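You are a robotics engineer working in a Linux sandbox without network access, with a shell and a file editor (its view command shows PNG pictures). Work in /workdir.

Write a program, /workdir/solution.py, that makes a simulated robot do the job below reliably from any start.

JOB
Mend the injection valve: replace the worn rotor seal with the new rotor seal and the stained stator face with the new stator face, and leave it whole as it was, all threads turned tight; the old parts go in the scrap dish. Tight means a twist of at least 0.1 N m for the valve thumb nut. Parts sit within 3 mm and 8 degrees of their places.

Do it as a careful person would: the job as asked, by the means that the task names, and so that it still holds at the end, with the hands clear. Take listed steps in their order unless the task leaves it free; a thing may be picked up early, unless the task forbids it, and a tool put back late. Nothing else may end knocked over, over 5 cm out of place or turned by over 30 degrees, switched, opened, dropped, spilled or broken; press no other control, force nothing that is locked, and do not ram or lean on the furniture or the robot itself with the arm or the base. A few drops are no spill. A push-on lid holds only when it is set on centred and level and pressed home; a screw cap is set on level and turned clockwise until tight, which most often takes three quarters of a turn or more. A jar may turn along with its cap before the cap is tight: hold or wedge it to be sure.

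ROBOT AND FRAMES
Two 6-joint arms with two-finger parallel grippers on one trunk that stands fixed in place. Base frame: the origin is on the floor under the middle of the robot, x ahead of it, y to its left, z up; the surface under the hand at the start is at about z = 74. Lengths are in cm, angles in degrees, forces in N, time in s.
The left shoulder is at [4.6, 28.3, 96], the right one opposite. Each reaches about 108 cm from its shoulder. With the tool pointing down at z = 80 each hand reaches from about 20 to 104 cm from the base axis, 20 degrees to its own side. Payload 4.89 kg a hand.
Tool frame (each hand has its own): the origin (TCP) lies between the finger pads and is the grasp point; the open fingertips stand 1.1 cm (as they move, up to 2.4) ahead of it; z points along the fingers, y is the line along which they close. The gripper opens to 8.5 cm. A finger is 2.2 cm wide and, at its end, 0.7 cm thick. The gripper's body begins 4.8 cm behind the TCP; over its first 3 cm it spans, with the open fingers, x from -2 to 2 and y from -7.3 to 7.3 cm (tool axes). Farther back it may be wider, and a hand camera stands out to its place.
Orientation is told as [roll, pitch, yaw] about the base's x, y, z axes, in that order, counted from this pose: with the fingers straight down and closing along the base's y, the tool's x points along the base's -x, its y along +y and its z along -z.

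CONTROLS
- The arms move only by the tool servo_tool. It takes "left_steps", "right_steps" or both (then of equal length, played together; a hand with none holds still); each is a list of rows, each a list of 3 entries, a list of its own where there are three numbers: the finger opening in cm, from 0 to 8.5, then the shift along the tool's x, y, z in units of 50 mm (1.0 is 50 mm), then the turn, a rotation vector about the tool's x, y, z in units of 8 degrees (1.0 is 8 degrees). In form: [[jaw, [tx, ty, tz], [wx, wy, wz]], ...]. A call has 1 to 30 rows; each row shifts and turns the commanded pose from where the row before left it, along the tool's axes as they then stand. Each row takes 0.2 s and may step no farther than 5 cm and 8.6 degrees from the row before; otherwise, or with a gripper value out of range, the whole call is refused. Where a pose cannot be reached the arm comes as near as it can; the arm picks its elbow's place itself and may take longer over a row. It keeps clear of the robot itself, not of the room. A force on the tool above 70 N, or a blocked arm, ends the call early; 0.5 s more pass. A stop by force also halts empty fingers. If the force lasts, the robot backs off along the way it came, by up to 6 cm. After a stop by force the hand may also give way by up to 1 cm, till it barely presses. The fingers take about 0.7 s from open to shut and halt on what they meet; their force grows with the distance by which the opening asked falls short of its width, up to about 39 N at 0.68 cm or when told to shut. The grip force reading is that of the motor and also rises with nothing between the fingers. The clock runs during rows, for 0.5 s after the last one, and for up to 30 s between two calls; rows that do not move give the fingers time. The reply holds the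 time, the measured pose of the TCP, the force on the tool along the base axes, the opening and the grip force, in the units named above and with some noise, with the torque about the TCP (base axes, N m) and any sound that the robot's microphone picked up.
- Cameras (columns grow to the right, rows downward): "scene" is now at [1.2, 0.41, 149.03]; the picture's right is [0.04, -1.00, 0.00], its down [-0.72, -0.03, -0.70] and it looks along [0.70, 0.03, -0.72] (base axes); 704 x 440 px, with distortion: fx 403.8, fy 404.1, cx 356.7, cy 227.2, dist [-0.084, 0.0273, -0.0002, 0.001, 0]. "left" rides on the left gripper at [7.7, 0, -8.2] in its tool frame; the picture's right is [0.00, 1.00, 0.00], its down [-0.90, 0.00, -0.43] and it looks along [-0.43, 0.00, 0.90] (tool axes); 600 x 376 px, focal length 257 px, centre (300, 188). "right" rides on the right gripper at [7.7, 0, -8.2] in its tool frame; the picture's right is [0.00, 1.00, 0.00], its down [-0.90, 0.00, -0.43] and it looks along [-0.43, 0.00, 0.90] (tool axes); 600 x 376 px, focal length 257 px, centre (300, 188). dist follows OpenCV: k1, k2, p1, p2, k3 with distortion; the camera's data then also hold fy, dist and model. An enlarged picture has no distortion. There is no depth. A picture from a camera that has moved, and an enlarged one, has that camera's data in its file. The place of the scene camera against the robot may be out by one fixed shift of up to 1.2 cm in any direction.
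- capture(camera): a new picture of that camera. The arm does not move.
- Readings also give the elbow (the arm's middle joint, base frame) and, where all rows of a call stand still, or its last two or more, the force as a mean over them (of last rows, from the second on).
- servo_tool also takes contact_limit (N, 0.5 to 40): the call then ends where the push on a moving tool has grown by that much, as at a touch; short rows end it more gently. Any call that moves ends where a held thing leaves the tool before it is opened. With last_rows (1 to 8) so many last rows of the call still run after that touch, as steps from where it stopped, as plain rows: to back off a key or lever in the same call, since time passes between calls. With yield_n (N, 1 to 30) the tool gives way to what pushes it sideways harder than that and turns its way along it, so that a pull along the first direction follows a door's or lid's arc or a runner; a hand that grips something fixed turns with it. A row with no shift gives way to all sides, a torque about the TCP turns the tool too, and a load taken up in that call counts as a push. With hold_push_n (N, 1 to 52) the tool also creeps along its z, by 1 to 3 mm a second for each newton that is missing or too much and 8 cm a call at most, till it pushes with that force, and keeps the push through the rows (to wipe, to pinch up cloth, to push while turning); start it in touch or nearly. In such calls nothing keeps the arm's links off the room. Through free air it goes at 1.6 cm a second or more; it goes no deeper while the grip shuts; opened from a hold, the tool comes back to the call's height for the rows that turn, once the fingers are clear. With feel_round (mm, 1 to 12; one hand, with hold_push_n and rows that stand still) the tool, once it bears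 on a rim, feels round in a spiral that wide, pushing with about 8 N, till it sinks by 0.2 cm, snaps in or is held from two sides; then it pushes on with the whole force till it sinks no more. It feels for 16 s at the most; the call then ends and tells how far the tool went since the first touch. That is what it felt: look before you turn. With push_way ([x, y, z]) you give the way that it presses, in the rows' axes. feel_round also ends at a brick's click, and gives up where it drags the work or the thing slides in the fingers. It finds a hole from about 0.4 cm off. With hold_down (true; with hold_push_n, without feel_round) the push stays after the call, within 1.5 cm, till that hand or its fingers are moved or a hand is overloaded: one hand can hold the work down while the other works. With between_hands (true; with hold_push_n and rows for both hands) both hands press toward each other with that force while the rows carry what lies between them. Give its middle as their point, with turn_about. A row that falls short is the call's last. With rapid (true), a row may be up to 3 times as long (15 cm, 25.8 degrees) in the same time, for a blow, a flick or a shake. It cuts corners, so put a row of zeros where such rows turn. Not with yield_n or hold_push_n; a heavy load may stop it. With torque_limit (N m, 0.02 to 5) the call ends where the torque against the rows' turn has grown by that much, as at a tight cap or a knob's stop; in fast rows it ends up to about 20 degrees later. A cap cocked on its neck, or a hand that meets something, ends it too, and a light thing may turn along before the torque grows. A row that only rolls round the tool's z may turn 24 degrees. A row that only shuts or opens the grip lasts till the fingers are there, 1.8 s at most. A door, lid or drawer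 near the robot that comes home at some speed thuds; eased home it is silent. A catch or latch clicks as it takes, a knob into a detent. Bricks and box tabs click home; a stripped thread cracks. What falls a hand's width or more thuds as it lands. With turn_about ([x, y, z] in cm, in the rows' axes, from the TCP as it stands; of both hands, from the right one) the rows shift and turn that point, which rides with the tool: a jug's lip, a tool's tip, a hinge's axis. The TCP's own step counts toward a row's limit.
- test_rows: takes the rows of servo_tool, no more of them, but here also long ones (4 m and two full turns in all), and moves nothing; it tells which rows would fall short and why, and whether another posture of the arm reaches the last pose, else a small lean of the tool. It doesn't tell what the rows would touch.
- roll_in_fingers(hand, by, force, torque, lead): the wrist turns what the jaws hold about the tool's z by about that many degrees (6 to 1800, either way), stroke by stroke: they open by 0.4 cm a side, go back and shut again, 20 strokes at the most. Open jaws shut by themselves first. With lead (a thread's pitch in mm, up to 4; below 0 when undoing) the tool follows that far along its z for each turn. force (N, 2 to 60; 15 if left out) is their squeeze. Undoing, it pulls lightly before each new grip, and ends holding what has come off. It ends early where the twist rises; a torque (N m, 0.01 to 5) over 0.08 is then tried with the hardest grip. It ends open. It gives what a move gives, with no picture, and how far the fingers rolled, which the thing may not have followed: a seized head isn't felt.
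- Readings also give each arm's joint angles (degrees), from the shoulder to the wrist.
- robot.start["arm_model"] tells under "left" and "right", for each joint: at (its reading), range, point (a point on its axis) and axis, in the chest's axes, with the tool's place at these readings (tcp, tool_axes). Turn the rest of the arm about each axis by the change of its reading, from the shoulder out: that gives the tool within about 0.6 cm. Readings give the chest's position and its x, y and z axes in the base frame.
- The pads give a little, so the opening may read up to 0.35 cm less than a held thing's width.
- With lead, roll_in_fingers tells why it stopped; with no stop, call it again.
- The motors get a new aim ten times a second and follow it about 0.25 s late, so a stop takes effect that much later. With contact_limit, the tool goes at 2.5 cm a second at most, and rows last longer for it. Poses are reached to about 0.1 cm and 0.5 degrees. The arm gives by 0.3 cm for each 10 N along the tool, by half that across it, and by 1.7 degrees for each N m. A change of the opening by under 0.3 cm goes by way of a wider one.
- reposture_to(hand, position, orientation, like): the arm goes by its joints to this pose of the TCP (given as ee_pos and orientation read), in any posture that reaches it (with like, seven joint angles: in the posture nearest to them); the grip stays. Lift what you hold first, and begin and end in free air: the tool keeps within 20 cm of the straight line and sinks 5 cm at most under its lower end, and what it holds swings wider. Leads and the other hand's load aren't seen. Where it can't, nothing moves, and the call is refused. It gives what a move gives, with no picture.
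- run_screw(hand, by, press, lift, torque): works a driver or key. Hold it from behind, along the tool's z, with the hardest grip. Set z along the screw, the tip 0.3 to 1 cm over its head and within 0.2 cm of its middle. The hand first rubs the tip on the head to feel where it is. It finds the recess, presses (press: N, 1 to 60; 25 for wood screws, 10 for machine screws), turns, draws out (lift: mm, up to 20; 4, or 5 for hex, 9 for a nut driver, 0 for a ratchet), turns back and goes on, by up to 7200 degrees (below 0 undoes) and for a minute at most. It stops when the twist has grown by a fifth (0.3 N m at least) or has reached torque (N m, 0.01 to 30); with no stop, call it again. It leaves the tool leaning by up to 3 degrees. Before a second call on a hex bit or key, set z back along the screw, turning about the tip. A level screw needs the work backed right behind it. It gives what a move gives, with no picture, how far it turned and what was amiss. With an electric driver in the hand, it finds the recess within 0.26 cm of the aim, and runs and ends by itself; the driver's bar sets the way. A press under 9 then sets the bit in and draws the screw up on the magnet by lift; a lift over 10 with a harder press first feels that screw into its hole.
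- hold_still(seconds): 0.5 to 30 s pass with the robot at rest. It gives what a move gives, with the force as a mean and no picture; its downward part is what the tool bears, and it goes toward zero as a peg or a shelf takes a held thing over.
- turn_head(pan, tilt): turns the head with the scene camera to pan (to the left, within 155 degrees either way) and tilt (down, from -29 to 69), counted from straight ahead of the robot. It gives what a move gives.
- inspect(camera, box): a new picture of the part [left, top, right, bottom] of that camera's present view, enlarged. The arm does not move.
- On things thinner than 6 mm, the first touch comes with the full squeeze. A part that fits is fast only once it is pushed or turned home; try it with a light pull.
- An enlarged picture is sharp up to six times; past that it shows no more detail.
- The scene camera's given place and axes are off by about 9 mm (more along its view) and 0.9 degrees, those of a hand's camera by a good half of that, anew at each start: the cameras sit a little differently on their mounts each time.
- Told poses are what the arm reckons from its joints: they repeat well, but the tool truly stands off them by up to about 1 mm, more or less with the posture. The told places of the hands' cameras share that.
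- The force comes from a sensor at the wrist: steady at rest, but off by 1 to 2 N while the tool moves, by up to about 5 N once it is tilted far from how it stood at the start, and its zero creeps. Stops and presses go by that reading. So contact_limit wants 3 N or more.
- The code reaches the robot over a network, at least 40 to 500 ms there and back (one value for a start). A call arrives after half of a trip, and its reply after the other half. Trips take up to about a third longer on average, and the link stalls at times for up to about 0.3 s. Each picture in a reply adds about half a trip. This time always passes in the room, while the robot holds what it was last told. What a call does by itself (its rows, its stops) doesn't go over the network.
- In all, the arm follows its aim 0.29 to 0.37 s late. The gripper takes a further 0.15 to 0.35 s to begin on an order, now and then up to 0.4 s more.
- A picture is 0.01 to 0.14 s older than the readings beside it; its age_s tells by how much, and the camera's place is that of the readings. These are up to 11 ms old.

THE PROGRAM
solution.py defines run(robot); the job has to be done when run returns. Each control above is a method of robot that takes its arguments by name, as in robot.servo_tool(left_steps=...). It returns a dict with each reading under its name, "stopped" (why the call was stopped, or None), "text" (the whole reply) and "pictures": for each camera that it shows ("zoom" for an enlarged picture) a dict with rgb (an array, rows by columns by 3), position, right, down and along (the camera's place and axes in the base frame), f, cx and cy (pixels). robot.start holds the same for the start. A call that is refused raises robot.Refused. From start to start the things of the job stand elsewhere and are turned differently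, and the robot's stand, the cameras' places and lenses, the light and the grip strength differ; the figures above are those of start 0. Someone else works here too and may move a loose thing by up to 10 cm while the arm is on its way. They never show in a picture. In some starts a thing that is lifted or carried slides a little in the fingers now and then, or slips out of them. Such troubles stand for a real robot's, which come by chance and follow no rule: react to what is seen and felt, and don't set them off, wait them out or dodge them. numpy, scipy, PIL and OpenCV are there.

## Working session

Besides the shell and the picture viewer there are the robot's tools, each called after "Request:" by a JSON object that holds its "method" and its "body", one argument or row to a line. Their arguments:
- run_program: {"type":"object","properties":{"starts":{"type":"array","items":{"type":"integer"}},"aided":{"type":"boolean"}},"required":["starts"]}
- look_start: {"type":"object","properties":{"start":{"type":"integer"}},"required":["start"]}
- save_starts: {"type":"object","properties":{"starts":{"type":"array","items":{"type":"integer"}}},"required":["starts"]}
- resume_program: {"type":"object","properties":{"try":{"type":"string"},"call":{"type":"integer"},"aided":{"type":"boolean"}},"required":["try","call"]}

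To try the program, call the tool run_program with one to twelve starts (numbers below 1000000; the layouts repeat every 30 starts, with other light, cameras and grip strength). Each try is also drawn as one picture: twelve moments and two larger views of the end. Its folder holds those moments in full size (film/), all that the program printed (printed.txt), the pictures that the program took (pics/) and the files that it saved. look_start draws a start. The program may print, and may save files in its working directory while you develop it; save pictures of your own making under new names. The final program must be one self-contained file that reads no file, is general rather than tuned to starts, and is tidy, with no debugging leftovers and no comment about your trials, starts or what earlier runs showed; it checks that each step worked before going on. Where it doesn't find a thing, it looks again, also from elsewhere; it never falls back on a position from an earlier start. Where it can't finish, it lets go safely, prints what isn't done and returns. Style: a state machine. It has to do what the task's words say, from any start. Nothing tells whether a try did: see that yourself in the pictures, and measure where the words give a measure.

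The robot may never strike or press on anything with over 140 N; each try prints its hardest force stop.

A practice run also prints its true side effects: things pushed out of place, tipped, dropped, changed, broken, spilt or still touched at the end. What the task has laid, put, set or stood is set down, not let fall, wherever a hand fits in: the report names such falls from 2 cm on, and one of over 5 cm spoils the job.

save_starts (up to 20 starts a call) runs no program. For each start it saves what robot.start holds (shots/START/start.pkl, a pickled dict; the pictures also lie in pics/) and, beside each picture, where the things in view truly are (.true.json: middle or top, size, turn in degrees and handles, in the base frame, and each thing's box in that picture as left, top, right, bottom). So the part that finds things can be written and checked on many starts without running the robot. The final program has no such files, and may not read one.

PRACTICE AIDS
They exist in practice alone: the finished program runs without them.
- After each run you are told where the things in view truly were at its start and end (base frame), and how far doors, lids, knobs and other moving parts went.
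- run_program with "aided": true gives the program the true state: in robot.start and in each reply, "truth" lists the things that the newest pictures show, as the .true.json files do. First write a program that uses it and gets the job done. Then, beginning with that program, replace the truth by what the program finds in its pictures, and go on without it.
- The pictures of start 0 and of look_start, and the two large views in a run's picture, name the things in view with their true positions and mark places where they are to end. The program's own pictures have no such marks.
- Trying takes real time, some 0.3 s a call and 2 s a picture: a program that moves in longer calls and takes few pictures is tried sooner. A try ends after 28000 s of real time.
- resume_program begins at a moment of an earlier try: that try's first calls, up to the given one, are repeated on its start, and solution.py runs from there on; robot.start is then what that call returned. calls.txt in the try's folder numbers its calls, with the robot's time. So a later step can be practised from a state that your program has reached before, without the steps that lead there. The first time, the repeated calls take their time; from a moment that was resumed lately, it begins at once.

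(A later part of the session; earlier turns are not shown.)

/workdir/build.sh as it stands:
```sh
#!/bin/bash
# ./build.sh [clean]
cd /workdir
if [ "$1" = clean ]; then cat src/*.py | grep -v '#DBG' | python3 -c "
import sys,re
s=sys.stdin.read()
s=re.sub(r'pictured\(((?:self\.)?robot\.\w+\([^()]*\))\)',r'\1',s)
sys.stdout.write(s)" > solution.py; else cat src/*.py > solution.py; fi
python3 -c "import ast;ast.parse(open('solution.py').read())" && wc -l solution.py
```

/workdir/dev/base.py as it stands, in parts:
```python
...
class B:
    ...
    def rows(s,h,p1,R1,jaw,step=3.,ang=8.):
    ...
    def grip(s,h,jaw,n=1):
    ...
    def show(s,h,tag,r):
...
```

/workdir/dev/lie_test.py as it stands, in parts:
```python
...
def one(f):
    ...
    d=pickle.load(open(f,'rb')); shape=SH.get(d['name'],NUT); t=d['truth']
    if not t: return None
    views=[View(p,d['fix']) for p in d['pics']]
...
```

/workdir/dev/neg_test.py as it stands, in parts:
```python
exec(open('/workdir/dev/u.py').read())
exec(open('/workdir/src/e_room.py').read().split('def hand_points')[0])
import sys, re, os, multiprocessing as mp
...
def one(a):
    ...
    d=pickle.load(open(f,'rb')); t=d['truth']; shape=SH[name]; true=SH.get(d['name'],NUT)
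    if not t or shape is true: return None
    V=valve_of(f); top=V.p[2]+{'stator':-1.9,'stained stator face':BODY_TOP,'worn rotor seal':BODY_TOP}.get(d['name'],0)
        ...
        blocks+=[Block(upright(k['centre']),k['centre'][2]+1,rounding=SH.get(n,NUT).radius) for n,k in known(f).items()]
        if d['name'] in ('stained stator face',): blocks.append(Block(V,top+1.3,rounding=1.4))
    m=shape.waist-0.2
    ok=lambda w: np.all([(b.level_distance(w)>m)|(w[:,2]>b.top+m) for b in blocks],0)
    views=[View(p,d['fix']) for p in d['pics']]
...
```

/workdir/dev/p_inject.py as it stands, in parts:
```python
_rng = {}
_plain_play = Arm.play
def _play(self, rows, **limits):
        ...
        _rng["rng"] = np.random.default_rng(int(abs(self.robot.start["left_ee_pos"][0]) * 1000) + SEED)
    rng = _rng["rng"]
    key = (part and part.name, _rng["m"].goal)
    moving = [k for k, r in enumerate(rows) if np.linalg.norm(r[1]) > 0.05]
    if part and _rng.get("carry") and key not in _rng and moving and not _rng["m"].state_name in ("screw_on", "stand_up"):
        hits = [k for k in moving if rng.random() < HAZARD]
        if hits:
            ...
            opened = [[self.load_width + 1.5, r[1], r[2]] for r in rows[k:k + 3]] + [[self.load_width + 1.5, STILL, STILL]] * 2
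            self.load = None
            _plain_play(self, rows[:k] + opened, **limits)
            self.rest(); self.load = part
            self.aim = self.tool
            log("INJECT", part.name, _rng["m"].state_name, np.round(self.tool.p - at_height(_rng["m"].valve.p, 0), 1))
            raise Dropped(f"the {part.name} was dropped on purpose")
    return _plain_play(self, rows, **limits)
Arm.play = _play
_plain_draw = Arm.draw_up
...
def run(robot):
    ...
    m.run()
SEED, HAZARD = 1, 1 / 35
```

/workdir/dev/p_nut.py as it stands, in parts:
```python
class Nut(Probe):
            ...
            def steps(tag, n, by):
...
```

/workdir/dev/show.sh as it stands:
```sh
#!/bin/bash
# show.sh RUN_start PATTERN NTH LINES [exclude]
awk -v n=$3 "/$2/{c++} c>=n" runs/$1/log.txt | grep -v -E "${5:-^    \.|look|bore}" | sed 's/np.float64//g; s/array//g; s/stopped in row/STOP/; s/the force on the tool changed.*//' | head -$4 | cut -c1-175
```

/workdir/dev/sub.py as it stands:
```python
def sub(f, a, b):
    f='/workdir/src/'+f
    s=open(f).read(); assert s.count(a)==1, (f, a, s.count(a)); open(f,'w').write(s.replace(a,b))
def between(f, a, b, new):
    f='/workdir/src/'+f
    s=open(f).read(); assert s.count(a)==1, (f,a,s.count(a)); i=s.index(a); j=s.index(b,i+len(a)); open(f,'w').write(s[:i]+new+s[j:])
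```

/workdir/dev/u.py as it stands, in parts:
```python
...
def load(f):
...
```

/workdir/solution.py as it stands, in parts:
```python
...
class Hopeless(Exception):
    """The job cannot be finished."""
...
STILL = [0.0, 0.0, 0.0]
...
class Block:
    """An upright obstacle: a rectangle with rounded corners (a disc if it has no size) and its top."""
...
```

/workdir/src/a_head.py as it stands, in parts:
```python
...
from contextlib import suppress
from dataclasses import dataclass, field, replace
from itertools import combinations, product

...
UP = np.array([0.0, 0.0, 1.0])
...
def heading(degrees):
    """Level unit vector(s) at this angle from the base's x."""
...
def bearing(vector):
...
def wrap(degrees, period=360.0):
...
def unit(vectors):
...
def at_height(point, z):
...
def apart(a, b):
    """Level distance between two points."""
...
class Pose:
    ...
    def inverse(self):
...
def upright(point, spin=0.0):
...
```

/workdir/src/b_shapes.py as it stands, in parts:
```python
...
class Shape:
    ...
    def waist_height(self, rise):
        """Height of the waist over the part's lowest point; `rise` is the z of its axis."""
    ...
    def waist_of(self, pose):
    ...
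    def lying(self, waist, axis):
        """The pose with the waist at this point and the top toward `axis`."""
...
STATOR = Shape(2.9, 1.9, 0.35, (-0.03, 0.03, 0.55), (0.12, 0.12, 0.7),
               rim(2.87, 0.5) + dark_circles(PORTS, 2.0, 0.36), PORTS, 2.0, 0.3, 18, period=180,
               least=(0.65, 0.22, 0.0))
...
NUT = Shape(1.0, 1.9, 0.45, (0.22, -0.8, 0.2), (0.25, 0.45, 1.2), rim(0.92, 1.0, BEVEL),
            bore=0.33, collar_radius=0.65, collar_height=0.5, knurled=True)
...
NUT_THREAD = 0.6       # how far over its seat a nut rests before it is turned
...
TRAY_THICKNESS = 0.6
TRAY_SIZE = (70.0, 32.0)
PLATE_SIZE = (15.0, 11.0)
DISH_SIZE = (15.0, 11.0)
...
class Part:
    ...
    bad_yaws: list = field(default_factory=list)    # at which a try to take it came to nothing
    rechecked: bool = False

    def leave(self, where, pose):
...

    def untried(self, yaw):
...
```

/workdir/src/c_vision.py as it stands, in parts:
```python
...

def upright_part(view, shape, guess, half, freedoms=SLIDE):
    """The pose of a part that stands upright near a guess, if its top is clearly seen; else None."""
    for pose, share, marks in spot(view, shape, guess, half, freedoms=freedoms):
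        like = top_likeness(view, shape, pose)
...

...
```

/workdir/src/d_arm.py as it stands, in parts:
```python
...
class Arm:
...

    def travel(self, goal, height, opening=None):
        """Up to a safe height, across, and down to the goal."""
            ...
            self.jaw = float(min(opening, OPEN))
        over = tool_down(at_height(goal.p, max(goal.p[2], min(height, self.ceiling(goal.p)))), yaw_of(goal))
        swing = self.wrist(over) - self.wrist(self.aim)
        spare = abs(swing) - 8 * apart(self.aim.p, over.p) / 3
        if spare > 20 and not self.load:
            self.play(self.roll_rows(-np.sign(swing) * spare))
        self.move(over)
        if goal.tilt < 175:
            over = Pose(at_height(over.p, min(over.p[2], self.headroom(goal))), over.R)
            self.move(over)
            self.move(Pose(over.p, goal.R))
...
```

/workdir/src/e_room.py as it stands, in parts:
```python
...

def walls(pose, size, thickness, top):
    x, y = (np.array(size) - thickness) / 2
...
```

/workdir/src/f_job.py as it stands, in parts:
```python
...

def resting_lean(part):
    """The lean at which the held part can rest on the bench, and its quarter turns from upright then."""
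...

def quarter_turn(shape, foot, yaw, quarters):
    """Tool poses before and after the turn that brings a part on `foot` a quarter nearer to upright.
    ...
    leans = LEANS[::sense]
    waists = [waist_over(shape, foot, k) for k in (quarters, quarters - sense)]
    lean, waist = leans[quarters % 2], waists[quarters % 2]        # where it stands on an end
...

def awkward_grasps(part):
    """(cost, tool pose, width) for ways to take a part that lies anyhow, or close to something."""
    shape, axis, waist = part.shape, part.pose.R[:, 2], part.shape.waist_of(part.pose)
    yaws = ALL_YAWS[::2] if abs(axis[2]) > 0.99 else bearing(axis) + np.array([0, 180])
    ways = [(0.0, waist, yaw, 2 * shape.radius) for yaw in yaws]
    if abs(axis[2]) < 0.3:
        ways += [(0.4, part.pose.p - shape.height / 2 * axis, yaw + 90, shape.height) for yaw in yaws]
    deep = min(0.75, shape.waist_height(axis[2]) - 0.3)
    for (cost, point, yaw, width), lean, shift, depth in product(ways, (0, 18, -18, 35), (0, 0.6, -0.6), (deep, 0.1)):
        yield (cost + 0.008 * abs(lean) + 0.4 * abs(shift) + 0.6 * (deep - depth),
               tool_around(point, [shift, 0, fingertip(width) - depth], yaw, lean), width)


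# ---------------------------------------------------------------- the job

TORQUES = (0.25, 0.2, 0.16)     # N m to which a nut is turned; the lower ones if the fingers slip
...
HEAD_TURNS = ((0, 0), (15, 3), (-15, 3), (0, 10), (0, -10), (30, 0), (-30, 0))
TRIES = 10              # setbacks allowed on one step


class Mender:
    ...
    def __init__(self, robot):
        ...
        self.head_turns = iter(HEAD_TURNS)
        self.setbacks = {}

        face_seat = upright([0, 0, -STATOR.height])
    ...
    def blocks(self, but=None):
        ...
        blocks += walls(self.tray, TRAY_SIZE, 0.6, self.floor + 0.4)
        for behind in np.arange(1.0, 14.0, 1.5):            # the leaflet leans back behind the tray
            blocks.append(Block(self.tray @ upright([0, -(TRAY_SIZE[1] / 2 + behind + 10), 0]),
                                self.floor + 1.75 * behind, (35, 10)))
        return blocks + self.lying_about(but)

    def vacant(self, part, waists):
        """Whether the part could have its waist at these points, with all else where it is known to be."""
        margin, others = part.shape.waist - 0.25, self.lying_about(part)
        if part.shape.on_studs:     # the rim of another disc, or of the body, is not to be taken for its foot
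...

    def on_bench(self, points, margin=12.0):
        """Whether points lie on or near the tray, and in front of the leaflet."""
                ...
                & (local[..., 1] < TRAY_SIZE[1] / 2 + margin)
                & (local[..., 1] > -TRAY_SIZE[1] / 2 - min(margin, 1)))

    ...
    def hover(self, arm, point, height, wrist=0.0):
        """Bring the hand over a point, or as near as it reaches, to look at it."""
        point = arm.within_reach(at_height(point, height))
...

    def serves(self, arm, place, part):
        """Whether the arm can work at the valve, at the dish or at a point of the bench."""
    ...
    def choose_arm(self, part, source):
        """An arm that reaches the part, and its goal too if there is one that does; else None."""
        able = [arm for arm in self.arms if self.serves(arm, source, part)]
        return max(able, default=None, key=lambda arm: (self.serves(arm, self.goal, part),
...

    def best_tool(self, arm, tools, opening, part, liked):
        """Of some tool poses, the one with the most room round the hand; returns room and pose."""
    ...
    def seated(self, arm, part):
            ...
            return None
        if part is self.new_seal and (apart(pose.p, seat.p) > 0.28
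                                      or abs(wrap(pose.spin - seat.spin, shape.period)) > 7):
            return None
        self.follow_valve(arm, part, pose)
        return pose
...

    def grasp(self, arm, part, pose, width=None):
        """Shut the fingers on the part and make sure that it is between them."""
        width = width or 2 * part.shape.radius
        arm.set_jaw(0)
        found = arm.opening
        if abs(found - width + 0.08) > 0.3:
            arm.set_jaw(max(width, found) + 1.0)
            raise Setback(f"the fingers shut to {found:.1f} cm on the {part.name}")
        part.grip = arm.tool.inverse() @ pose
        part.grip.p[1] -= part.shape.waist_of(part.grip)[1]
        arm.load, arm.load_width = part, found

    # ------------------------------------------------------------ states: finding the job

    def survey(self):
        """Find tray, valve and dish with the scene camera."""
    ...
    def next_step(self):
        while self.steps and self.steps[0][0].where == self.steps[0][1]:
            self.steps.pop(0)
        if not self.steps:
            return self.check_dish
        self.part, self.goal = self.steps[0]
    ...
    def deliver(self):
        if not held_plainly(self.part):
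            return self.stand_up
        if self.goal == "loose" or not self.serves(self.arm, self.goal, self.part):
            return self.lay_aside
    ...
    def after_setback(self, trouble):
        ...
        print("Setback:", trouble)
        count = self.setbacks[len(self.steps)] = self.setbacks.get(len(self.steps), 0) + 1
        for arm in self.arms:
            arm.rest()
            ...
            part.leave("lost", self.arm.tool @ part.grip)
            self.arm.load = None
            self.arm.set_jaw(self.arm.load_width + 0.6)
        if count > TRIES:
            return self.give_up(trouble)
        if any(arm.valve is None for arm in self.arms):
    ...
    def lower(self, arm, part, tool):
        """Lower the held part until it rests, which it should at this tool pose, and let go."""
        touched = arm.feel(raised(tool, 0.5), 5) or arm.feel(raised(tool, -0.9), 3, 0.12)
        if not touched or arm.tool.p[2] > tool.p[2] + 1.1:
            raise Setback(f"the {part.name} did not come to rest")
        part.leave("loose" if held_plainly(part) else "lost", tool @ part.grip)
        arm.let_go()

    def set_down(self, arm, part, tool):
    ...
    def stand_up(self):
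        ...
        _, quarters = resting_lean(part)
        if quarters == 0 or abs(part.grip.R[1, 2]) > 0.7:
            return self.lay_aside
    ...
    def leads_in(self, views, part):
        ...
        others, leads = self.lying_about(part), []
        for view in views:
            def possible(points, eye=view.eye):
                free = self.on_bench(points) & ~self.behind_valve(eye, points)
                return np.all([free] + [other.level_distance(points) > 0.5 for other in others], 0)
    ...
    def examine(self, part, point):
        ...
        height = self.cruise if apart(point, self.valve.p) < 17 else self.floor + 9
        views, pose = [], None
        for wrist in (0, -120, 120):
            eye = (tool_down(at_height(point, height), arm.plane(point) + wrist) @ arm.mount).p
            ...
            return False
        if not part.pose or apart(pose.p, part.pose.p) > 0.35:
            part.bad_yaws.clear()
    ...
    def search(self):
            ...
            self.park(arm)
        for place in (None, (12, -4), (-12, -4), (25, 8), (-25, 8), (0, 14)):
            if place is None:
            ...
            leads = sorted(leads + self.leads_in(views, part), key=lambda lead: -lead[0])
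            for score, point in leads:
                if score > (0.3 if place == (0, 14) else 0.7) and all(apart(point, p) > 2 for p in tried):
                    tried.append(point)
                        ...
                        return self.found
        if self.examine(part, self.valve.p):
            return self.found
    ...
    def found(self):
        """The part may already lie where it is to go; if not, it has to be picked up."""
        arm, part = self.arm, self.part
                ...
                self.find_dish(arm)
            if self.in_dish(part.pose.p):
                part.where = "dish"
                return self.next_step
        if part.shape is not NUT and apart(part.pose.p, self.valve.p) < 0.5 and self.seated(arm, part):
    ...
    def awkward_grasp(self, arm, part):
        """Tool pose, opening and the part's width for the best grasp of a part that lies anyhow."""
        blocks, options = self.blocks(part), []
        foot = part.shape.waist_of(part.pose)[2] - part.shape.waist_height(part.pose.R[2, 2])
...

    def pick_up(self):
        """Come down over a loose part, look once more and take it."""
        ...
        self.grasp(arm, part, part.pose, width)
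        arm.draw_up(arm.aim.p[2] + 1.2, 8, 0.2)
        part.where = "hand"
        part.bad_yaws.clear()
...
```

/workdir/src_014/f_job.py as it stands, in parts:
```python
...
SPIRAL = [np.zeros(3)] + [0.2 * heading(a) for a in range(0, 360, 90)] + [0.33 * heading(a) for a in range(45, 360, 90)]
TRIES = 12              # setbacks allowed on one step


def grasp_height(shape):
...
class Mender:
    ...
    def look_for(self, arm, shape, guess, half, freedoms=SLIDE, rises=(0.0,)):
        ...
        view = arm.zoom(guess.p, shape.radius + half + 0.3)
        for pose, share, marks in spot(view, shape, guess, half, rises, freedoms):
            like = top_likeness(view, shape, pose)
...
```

```bash
cd /workdir; cp -r src src_022; cat > /tmp/e.py <<'E'
exec(open('/workdir/dev/sub.py').read())
# --- room
sub('e_room.py','''def walls(pose''','''class Ramp(Block):
    """An obstacle whose sides rise from `top` and lean back by 30 degrees."""

    def distance(self, points):
        return 0.87 * self.level_distance(points) + 0.5 * (points[..., 2] - self.top)


def walls(pose''')
between('f_job.py','        for behind in np.arange(1.0, 14.0, 1.5):','        return blocks + self.lying_about(but)','''        leaflet = self.tray @ upright([0, -(TRAY_SIZE[1] / 2 + LEAFLET_GAP + 30), 0])
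        blocks.append(Ramp(leaflet, self.floor - TRAY_THICKNESS, (60, 30)))
''')
sub('b_shapes.py','PLATE_SIZE =','LEAFLET_GAP = 1.9      # from the back of the tray to the foot of the leaflet\nPLATE_SIZE =')
sub('f_job.py','- min(margin, 1)))','- min(margin, LEAFLET_GAP)))')
between('f_job.py','        margin, others = part.shape.waist - 0.25','    def on_bench','''        shape, free = part.shape, True
        for block in self.valve_blocks() + self.lying_about(part):
            twin = abs(block.rounding - shape.radius) < 0.2     # its rim could be taken for the part's foot
            free &= ((block.level_distance(waists) > shape.waist - 0.25)
                     | (waists[..., 2] > block.top + shape.waist + (1.4 if twin else -0.25)))
        return free

''')
sub('a_head.py','dataclass, field, replace','dataclass, field')
# --- travel
between('d_arm.py','        over = tool_down(at_height(goal.p, max(goal.p[2]','        if goal.tilt < 175:','''        over = tool_down(at_height(goal.p, max(goal.p[2], min(height, self.ceiling(goal.p)))), yaw_of(goal))
        self.keep_height(self.aim, height)
        swing = self.wrist(over) - self.wrist(self.aim)
        spare = abs(swing) - 8 * apart(self.aim.p, over.p) / 3
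        if spare > 20 and not self.load:
            self.play(self.roll_rows(-np.sign(swing) * spare))
        self.keep_height(over, height)
        self.move(over)
''')
sub('d_arm.py','''    def travel(self''','''    def keep_height(self, pose, height):
        """If a pose is low because it is at the edge of the reach, go to the nearest place that is high enough."""
        if pose.p[2] < height - 1:
            self.move(Pose(self.within_reach(at_height(pose.p, height)), pose.R))

    def travel(self''')
between('f_job.py','        """Bring the hand over a point, or as near','    def serves','''        """Bring the hand over a point to look at it, or as near as it reaches and has room."""
        blocks, hand = self.blocks(), hand_points(OPEN)
        for rise in range(0, 20, 2):
            place = arm.within_reach(at_height(point, height + rise))
            tool = tool_down(place, arm.plane(place) + wrist)
            if clearance(tool, hand, blocks) >= ROOMY:
                break
        arm.travel(tool, self.cruise, None if arm.load else OPEN)

''')
between('f_job.py','        able = [arm for arm in self.arms if self.serves(arm, source','    def best_tool','''        def merit(arm):
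            roomy = isinstance(source, str) or arm.ceiling(source) >= self.cruise
            return self.serves(arm, self.goal, part), roomy, arm.ceiling(self.valve.p) + 4 * (arm is self.arm)

        return max((arm for arm in self.arms if self.serves(arm, source, part)), key=merit, default=None)

''')
# --- grasps
between('f_job.py','def resting_lean(part):','def quarter_turn','''def held_round(part):
    """Whether the fingers close across the part's diameter."""
    return abs(part.grip.R[1, 2]) < 0.15


def resting_lean(part):
    """The lean at which the held part can rest on the bench, and its quarter turns from upright then."""
    if not held_round(part):
        return 0.0, 1
    x, _, z = part.grip.R[:, 2]
    tilt, middle = np.degrees(np.arctan2(x, -z)), np.mean(LEANS)
    lean = wrap(tilt - middle, 90) + middle
    return lean, int(round((tilt - lean) / 90) + 1) % 4 - 1


def resting_tool(part, foot, yaw):
    """The tool pose that has the held part resting on the point `foot`."""
    tool = tool_around(foot, part.shape.waist_of(part.grip), yaw, resting_lean(part)[0])
    return raised(tool, part.shape.waist_height((tool @ part.grip).R[2, 2]))


''')
sub('f_job.py','waists = [waist_over(shape, foot, k) for k in (quarters, quarters - sense)]','waists = [foot + shape.waist_height(np.cos(k * np.pi / 2)) * UP for k in (quarters, quarters - sense)]')
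between('f_job.py','def awkward_grasps(part):','# ---------------------------------------------------------------- the job','''def awkward_grasps(part):
    """(cost, tool pose, width) for ways to take a part that lies anyhow, or close to something."""
    shape, axis, waist = part.shape, part.pose.R[:, 2], part.shape.waist_of(part.pose)
    deep = min(0.75, shape.waist_height(axis[2]) - 0.3)
    for yaw in bearing(axis) + ALL_YAWS[::2]:
        endwise = abs(axis @ heading(yaw + 90))
        width = 2 * shape.radius * np.sqrt(max(1 - endwise ** 2, 0)) + shape.height * endwise
        cost = 0.0 if endwise < 0.1 else 0.4 if endwise > 0.98 else 0.9
        point = waist + (shape.waist - shape.height / 2) * endwise * axis
        for lean, shift, depth in product((0, 18, -18, 35), (0, 0.6, -0.6), (deep, 0.1)):
            yield (cost + 0.008 * abs(lean) + 0.4 * abs(shift) + 0.6 * (deep - depth),
                   tool_around(point, [shift, 0, fingertip(width) - depth], yaw, lean), width)


''')
between('f_job.py','    def grasp(self, arm, part, pose, width=None):','    # ------------------------------------------------------------ states: finding','''    def grasp(self, arm, part, pose, width=None):
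        """Shut the fingers on the part and make sure that it is between them."""
        shape = part.shape
        width = width or 2 * shape.radius
        arm.set_jaw(0)
        found = arm.opening
        part.grip = arm.tool.inverse() @ pose
        part.grip.p[1] -= shape.waist_of(part.grip)[1]
        least = 2 * shape.radius if held_round(part) else min(shape.height, 2 * shape.radius)   # it may turn
        if not least - 0.38 < found < width + 0.22:
            arm.set_jaw(max(width, found) + 1.0)
            raise Setback(f"the fingers shut to {found:.1f} cm on the {part.name}")
        arm.load, arm.load_width = part, min(found, least)

''')
between('f_job.py','        blocks, options = self.blocks(part), []','    def pick_up','''        blocks, best, choice = self.blocks(part), -9.0, None
        foot = part.shape.waist_of(part.pose)[2] - part.shape.waist_height(part.pose.R[2, 2])
        for (cost, tool, width), slack in product(sorted(awkward_grasps(part), key=lambda way: way[0]), (1.4, 0.7)):
            cost += 0.4 * (1.4 - slack) + 0.6 * (not part.untried(yaw_of(tool)))
            if (ROOMY - cost > best and arm.reaches(raised(tool, 7))
                    and tool.place(hand_points(width))[:, 2].min() > foot + 0.1):
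                room = clearance(tool, hand_points(width + slack), blocks)
                merit = room - cost - 4 * max(0.15 - room, 0)
                if room > -0.4 and merit > best:
                    best, choice = merit, (tool, width + slack, width)
        if choice is None:
            raise Setback(f"the fingers have no room round the {part.name}")
        log("  awkward", round(best, 2), round(yaw_of(choice[0])), round(180 - choice[0].tilt), np.round(choice[1:], 2))  #DBG
        return choice

''')
sub('f_job.py','''        arm.draw_up(arm.aim.p[2] + 1.2, 8, 0.2)
''','''        on_valve = apart(part.pose.p, self.valve.p) < 4
        arm.draw_up(min(self.cruise, arm.headroom(arm.aim)) if on_valve else arm.aim.p[2] + 1.2, 8, 0.25)
''')
sub('f_job.py','if quarters == 0 or abs(part.grip.R[1, 2]) > 0.7:','if quarters == 0 or not held_round(part):')
sub('f_job.py','''        if not held_plainly(self.part):
            return self.stand_up
''','''        flat = held_round(self.part) and resting_lean(self.part)[1] % 2 == 0
        if not (flat if self.goal == "dish" else held_plainly(self.part)):
            return self.stand_up
''')
sub('f_job.py','''        touched = arm.feel(raised(tool, 0.5), 5) or arm.feel(raised(tool, -0.9), 3, 0.12)
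''','''        doubt = 0.9 if held_round(part) else 2.0
        touched = arm.feel(raised(tool, 0.5), 5) or arm.feel(raised(tool, -doubt), 3, 0.12)
''')
sub('f_job.py','''        part.leave("loose" if held_plainly(part) else "lost", tool @ part.grip)
''','''        part.leave("loose" if held_plainly(part) else "lost", tool @ part.grip)
        part.fell = False
''')
sub('b_shapes.py','    rechecked: bool = False\n','    fell: bool = False     # and has not been set down since\n    rechecked: bool = False\n')
sub('f_job.py','''            self.arm.load = None
            self.arm.set_jaw(self.arm.load_width + 0.6)
        if count > TRIES:
''','''            part.fell, self.arm.load = True, None
            self.arm.set_jaw(2 * part.shape.radius + 0.6)
        if len(self.troubles) > TRIES or self.troubles.count(str(trouble)) > REPEATS:
''')
sub('f_job.py','''        count = self.setbacks[len(self.steps)] = self.setbacks.get(len(self.steps), 0) + 1
''','''        self.troubles.append(str(trouble))
''')
sub('f_job.py','        self.setbacks = {}\n','        self.troubles = []      # met on the present step\n')
sub('f_job.py','''            self.steps.pop(0)
''','''            self.steps.pop(0)
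            self.troubles.clear()
''')
sub('f_job.py','TRIES = 10              # setbacks allowed on one step\n','TRIES = 12              # setbacks allowed on one step\nREPEATS = 4             # of which so many may be alike\n')
sub('f_job.py','''            if self.in_dish(part.pose.p):
                part.where = "dish"
''','''            if self.in_dish(part.pose.p) and (not part.fell or len(self.troubles) > 3):
                part.where = "dish"
''')
sub('f_job.py','''        """The part may already lie where it is to go; if not, it has to be picked up."""''','''        """The part may already lie where it is to go; if not, or if it fell there, it is picked up."""''')
# --- seeing
sub('f_job.py','''        if part is self.new_seal and (apart(pose.p, seat.p) > 0.28
                                      or abs(wrap(pose.spin - seat.spin, shape.period)) > 7):
            return None
''','''        if not shape.on_studs and part.where != "valve" and apart(pose.p, seat.p) > 0.28:
            return None
        if part is self.new_seal and abs(wrap(pose.spin - seat.spin, shape.period)) > 7:
            return None
''')
between('f_job.py','        views, pose = [], None\n','        if not part.pose or apart(pose.p, part.pose.p) > 0.35:','''        on_valve = apart(point, self.valve.p) < STATOR.radius
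        studded = on_valve and shape.on_studs       # it may hang at any height on the studs
        views, pose = [], None
        for wrist in (0, -120, 120):
            eye = (tool_down(at_height(point, height), arm.plane(point) + wrist) @ arm.mount).p
            if on_valve or not self.behind_valve(eye, guess.p):
                self.hover(arm, point, height + 3 * studded, wrist)
                views.append(arm.zoom(guess.p, shape.radius + 4.5))
                if studded:
                    pose = upright_part(views[-1], shape, guess, 4.0, LOOSE, np.arange(0, 5.5, 0.6))
                elif part.where != "lost":
                    pose = upright_part(views[-1], shape, guess, 4.0)
                if pose:
                    break
        else:
            levels = {self.ground(point + away * heading(angle)) for away in (0, 3) for angle in range(0, 360, 45)}
            levels |= {level + NUT_THREAD} if on_valve and shape is NUT else set()
            pose = views and lie_in(views, shape, guess.p, sorted(levels), lambda waists: self.vacant(part, waists))
        if not pose or any(other.level_distance(pose.p) < -0.5 and other.top > pose.p[2] - 0.5
                           for other in self.lying_about(part)):
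            return False
''')
sub('c_vision.py','def upright_part(view, shape, guess, half, freedoms=SLIDE):','def upright_part(view, shape, guess, half, freedoms=SLIDE, rises=(0.0,)):')
sub('c_vision.py','spot(view, shape, guess, half, freedoms=freedoms):','spot(view, shape, guess, half, rises, freedoms):')
sub('c_vision.py','''    for view in views:
        pose = upright_part(view, shape, upright(at_height(waist, level + shape.height)), 0.5)
''','''    for view in views if axis[2] > 0 or not shape.collar_height else ():
        pose = upright_part(view, shape, upright(at_height(waist, level + shape.height)), 0.5)
''')
between('f_job.py','            for score, point in leads:\n                if score > (0.3','        if self.examine(part, self.valve.p):','''            least, most = (0.3, 6) if place == LOOKOUTS[-1] else (0.7, 2)
            fresh = (point for score, point in leads if score > least and all(apart(point, p) > 2 for p in tried))
            for point in islice(fresh, most):
                tried.append(point)
                if self.examine(part, point):
                    return self.found
''')
sub('f_job.py','for place in (None, (12, -4), (-12, -4), (25, 8), (-25, 8), (0, 14)):','for place in (None, *LOOKOUTS):')
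sub('f_job.py','TRIES = 12 ','LOOKOUTS = ((12, -4), (-12, -4), (25, 8), (-25, 8), (0, 14))     # places over the tray to search from\nTRIES = 12 ')
sub('a_head.py','combinations, product','combinations, islice, product')
E
python /tmp/e.py && ./build.sh && python -c "import solution"; cat > dev/plan_test.py <<'E'
exec(open('/workdir/solution.py').read())
import pickle, time, types, sys
def log(*a): pass
start=pickle.load(open('/workdir/shots/7/start.pkl','rb'))
def mender(v,stage):
    m=Mender(types.SimpleNamespace(start=start,Refused=KeyError))
    m.valve=upright([v[0],v[1],85.5],90); m.tray=upright([v[0]-3,v[1],74.6],90); m.dish=upright([v[0]+4.5,v[1]-19.5,76.7],90)
    for a in m.arms: a.valve=m.valve
    for p in m.parts[:stage]: p.where='lost'
    return m
def plan(m,part,waist,axis,goal='valve'):
    part.pose=part.shape.lying(np.array(waist,float),unit(np.array(axis,float))); part.where='lost'; m.goal=goal
    arm=m.choose_arm(part,part.pose.p)
    if arm is None: return None
    try: tool,o,w=m.awkward_grasp(arm,part)
    except Setback: return None
    return round(clearance(tool,hand_points(o),m.blocks(part)),2),round(yaw_of(tool)),round(180-tool.tilt),round(o,1),round(w,1)
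m=mender((71.5,-10),1); m.new_seal.pose=upright([60.9,-11.3,75.9]); t=time.time()
print(plan(m,m.nuts[0],[64.95,-12.42,75.65],[.8,.6,.05]),time.time()-t)
m=mender((66.5,-5),5); print(plan(m,m.new_seal,[80.6,-2.1,75.3],[.99,-.14,0]))
rng=np.random.default_rng(0); bad=0; rooms=[]
for k in range(int(sys.argv[1])):
    v=(rng.choice([66.5,71.5,76.5,81.5]),rng.choice([-10,0,10])); i=rng.choice([0,0,2,5,5,6]); m=mender(v,{0:rng.choice([1,2]),2:3,5:5,6:5}[i]); part=m.parts[i]; s=part.shape
    axis=[UP,-UP,heading(rng.uniform(0,360))][rng.integers(2 if s.on_studs else 3)]
    for _ in range(999):
        p=m.valve.p+np.append(rng.uniform(-16,16,2),0); g=m.ground(p); p[2]=g+s.waist_height(axis[2])
        pts=s.lying(p,axis).place(np.vstack([s.radius*heading(np.arange(0,360,20.))+z*UP for z in (0,-2*s.waist)]))
        d=min((np.maximum(b.level_distance(pts),pts[:,2]-b.top+(5 if b.top<g+0.05 else 0)) if not isinstance(b,Ramp) else b.distance(pts)).min() for b in m.blocks(part))
        if 0<d<0.3: break
    r=plan(m,part,p,axis); rooms.append(r[0] if r else -9)
    if not r or r[0]<0.05: print(part.name,v,np.round(p-at_height(m.valve.p,0),1),np.round(axis,1),r)
print(np.round(np.percentile(rooms,[0,5,10,25,50]),2))
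E
time python dev/plan_test.py 120
```

```text
1988 solution.py
(0.28, -188, 35, np.float64(4.2), np.float64(2.8)) 4.199714422225952
(0.6, -8, 0, np.float64(4.2), np.float64(2.8))
first thumb nut (np.float64(81.5), np.int64(10)) [12.4 -8.8 75.8] [0. 0. 1.] None
first thumb nut (np.float64(81.5), np.int64(0)) [ 6.7 -1.3 75.3] [-0. -0. -1.] None
first thumb nut (np.float64(76.5), np.int64(0)) [12.5  0.3 75.6] [-1.   0.2  0. ] None
stator (np.float64(81.5), np.int64(0)) [10.9 -3.6 75.6] [0. 0. 1.] None
new rotor seal (np.float64(66.5), np.int64(-10)) [  1.3 -15.7  75.6] [-0. -0. -1.] (-0.16, -90, 0, np.float64(4.2), np.float64(2.8))
first thumb nut (np.float64(66.5), np.int64(10)) [ 6.6 -4.2 75.3] [-0. -0. -1.] (-0.08, -165, 0, np.float64(2.7), np.float64(2.0))
new stator face (np.float64(81.5), np.int64(10)) [ 8.5 -5.5 75.6] [0. 0. 1.] None
stator (np.float64(81.5), np.int64(10)) [  2.8 -15.9  76. ] [0. 0. 1.] (-0.19, 90, 0, np.float64(7.2), np.float64(5.8))
stator (np.float64(81.5), np.int64(0)) [10.9 -8.9 75.6] [0. 0. 1.] None
first thumb nut (np.float64(81.5), np.int64(0)) [11.3  7.6 75.3] [-0. -0. -1.] None
first thumb nut (np.float64(71.5), np.int64(0)) [-6.6 -4.3 75.3] [-0. -0. -1.] (0.03, 0, 0, np.float64(3.4), np.float64(2.0))
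stator (np.float64(81.5), np.int64(0)) [ 9.5  3.  75.6] [-0. -0. -1.] None
first thumb nut (np.float64(81.5), np.int64(0)) [ 5.  -1.5 76.9] [-0. -0. -1.] None
first thumb nut (np.float64(81.5), np.int64(-10)) [13.8  9.7 75. ] [1.  0.1 0. ] None
new rotor seal (np.float64(81.5), np.int64(-10)) [10.9  4.9 75.2] [-0. -0. -1.] None
[-9.   -9.   -0.16  0.64  0.97]
real	2m27.276s
user	2m27.329s
sys	0m0.020s
```

```bash
cd /workdir; ./build.sh; python -c "import solution"; grep -n "def held_round\|class Ramp\|def keep_height\|LOOKOUTS =\|REPEATS =" src/*.py
```

```text
1988 solution.py
src/d_arm.py:230:    def keep_height(self, pose, height):
src/e_room.py:24:class Ramp(Block):
src/f_job.py:20:def held_round(part):
src/f_job.py:79:LOOKOUTS = ((12, -4), (-12, -4), (25, 8), (-25, 8), (0, 14))     # places over the tray to search from
src/f_job.py:81:REPEATS = 4             # of which so many may be alike
```

```bash
cd /workdir; python - <<'E'
s=open('dev/p_inject.py').read()
s=s.replace('''    rng = _rng["rng"]
''','''    rng = _rng["rng"]
    if self.reading["time"] > CAP and "capped" not in _rng:
        _rng["capped"] = True
        raise Hopeless("practice time cap")
''')
s=s.replace("if rng.random() < HAZARD]","if rng.random() < HAZARD * (5 * np.linalg.norm(rows[k][1]) + 0.3)]")
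s=s.replace('''            self.load = None
            _plain_play(self, rows[:k] + opened, **limits)
''','''            self.load = None
            at = self.tool
            for r in rows[:k]: at = at @ Pose(5 * np.array(r[1]), Rotation.from_rotvec(8 * np.array(r[2]), degrees=True).as_matrix())
            if at.p[2] > 84 and apart(at.p, _rng["m"].valve.p) > 9 + 5 * (at.p[2] < 90) and rng.random() < 0.6:
                tip = [[self.jaw, STILL, [0.0, float(rng.choice([-1, 1])), 0.0]]] * int(rng.integers(1, 5))
                opened = tip + [[r[0], STILL, STILL] for r in opened]
            _plain_play(self, rows[:k] + opened, **limits)
''')
s=s.replace("SEED, HAZARD = 1, 1 / 35","SEED, HAZARD, CAP = 2, 1 / 60, 2600")
open('dev/p_inject.py','w').write(s)
s=open('dev/neg_test.py').read()
s=s.replace("if not t or shape is true: return None","if not t: return None")
s=s.replace("""    m=shape.waist-0.2
    ok=lambda w: np.all([(b.level_distance(w)>m)|(w[:,2]>b.top+m) for b in blocks],0)""","""    ok=lambda w: np.all([(b.level_distance(w)>shape.waist-0.25)|(w[:,2]>b.top+shape.waist+(1.4 if abs(b.rounding-shape.radius)<0.2 else -0.25)) for b in blocks],0)""")
s=s.replace("        if d['name'] in","        blocks+=[Block(V@upright([x,0,0]),V.p[2]+1.9,rounding=1.0) for x in (2.1,-2.1)] if d['name'][:3]=='new' or 'nut' in d['name'] else []\n        if d['name'] in")
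open('dev/neg_test.py','w').write(s)
E
./build.sh; cat dev/p_inject.py >> solution.py; python -c "import solution"; python dev/lie_test.py x 2>&1 | cut -c1-150 | tail -12; python dev/neg_test.py known
```

```text
1988 solution.py
016/1/s05.pkl stator   err [0.1 0.2 0. ] tilt 23/153 r 0.00 n3 1.5s
016/13/s05.pkl stator   err [-0.1  0.3  0. ] tilt 53/90 r 0.00 n2 1.0s
016/14/s05.pkl stator   err [ 0.1  0.1 -0.2] tilt 16/158 r 0.00 n3 1.4s
016/14/s06.pkl stained  err [-0.1  0.1 -0. ] tilt 0/13 r 0.00 n3 1.9s
016/3/s02.pkl new stat err [0.1 0.1 0. ] tilt 15/162 r 0.00 n3 1.8s
016/5/s05.pkl stator   NONE true tilt 67 r 0.00
016/6/s05.pkl stator   err [0.1 0.1 0.4] tilt 180/180 r 0.00 n3 1.6s
66 good of 73
[0.0, 0.0, 0.0, 0.0, 0.0, 0.0, 0.0, 0.0, 0.0, 0.0, 0.0, 0.0, 0.0, 0.0, 0.0, 0.0, 0.0, 0.0, 0.0, 0.0, 0.0, 0.0, 0.0, 0.0, 0.0, 0.0, 0.0, 0.0, 0.0, 0.0,
015/12/s01.pkl new roto err [ 0.1 -0.1 -0.1] tilt 180/180 r 0.00 n3 2.1s
336
new rotor seal [(0.38, 0.2, 3), (0.38, 0.1, 3), (0.35, 0.07, 3), (0.35, 0.12, 3), (0.34, 0.05, 2), (0.33, 0.06, 3), (0.3, 0.01, 2), (0.28, 0.03, 3)]
new stator face [(0.59, 0.46, 3), (0.56, 0.49, 3), (0.53, 0.44, 3), (0.52, 0.43, 3), (0.48, 0.42, 3), (0.43, 0.19, 3), (0.42, 0.83, 3), (0.39, 0.9, 3)]
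stator [(0.58, 0.55, 3), (0.56, 0.55, 3), (0.54, 0.5, 3), (0.52, 0.46, 3), (0.43, 0.85, 3), (0.43, 0.71, 3), (0.43, 0.54, 3), (0.42, 0.85, 3)]
stained stator face [(0.43, 0.12, 3), (0.38, 0.14, 3), (0.36, 0.07, 3), (0.36, 0.37, 3), (0.31, 0.03, 3), (0.3, 0.0, 3), (0.29, 0.04, 3), (0.29, 0.31, 3)]
worn rotor seal [(0.7, 0.74, 2), (0.7, 0.72, 2), (0.63, 0.97, 3), (0.63, 0.93, 3), (0.61, 0.96, 3), (0.59, 0.96, 3), (0.58, 0.97, 3), (0.57, 0.98, 3)]
nut [(0.51, 0.94, 3), (0.11, 0.4, 3), (0.09, 0.42, 3), (0.08, 0.03, 3), (-0.01, 0.05, 3), (-0.03, 0.0, 2), (-0.05, 0.07, 3), (-0.13, 0.14, 3)]
```

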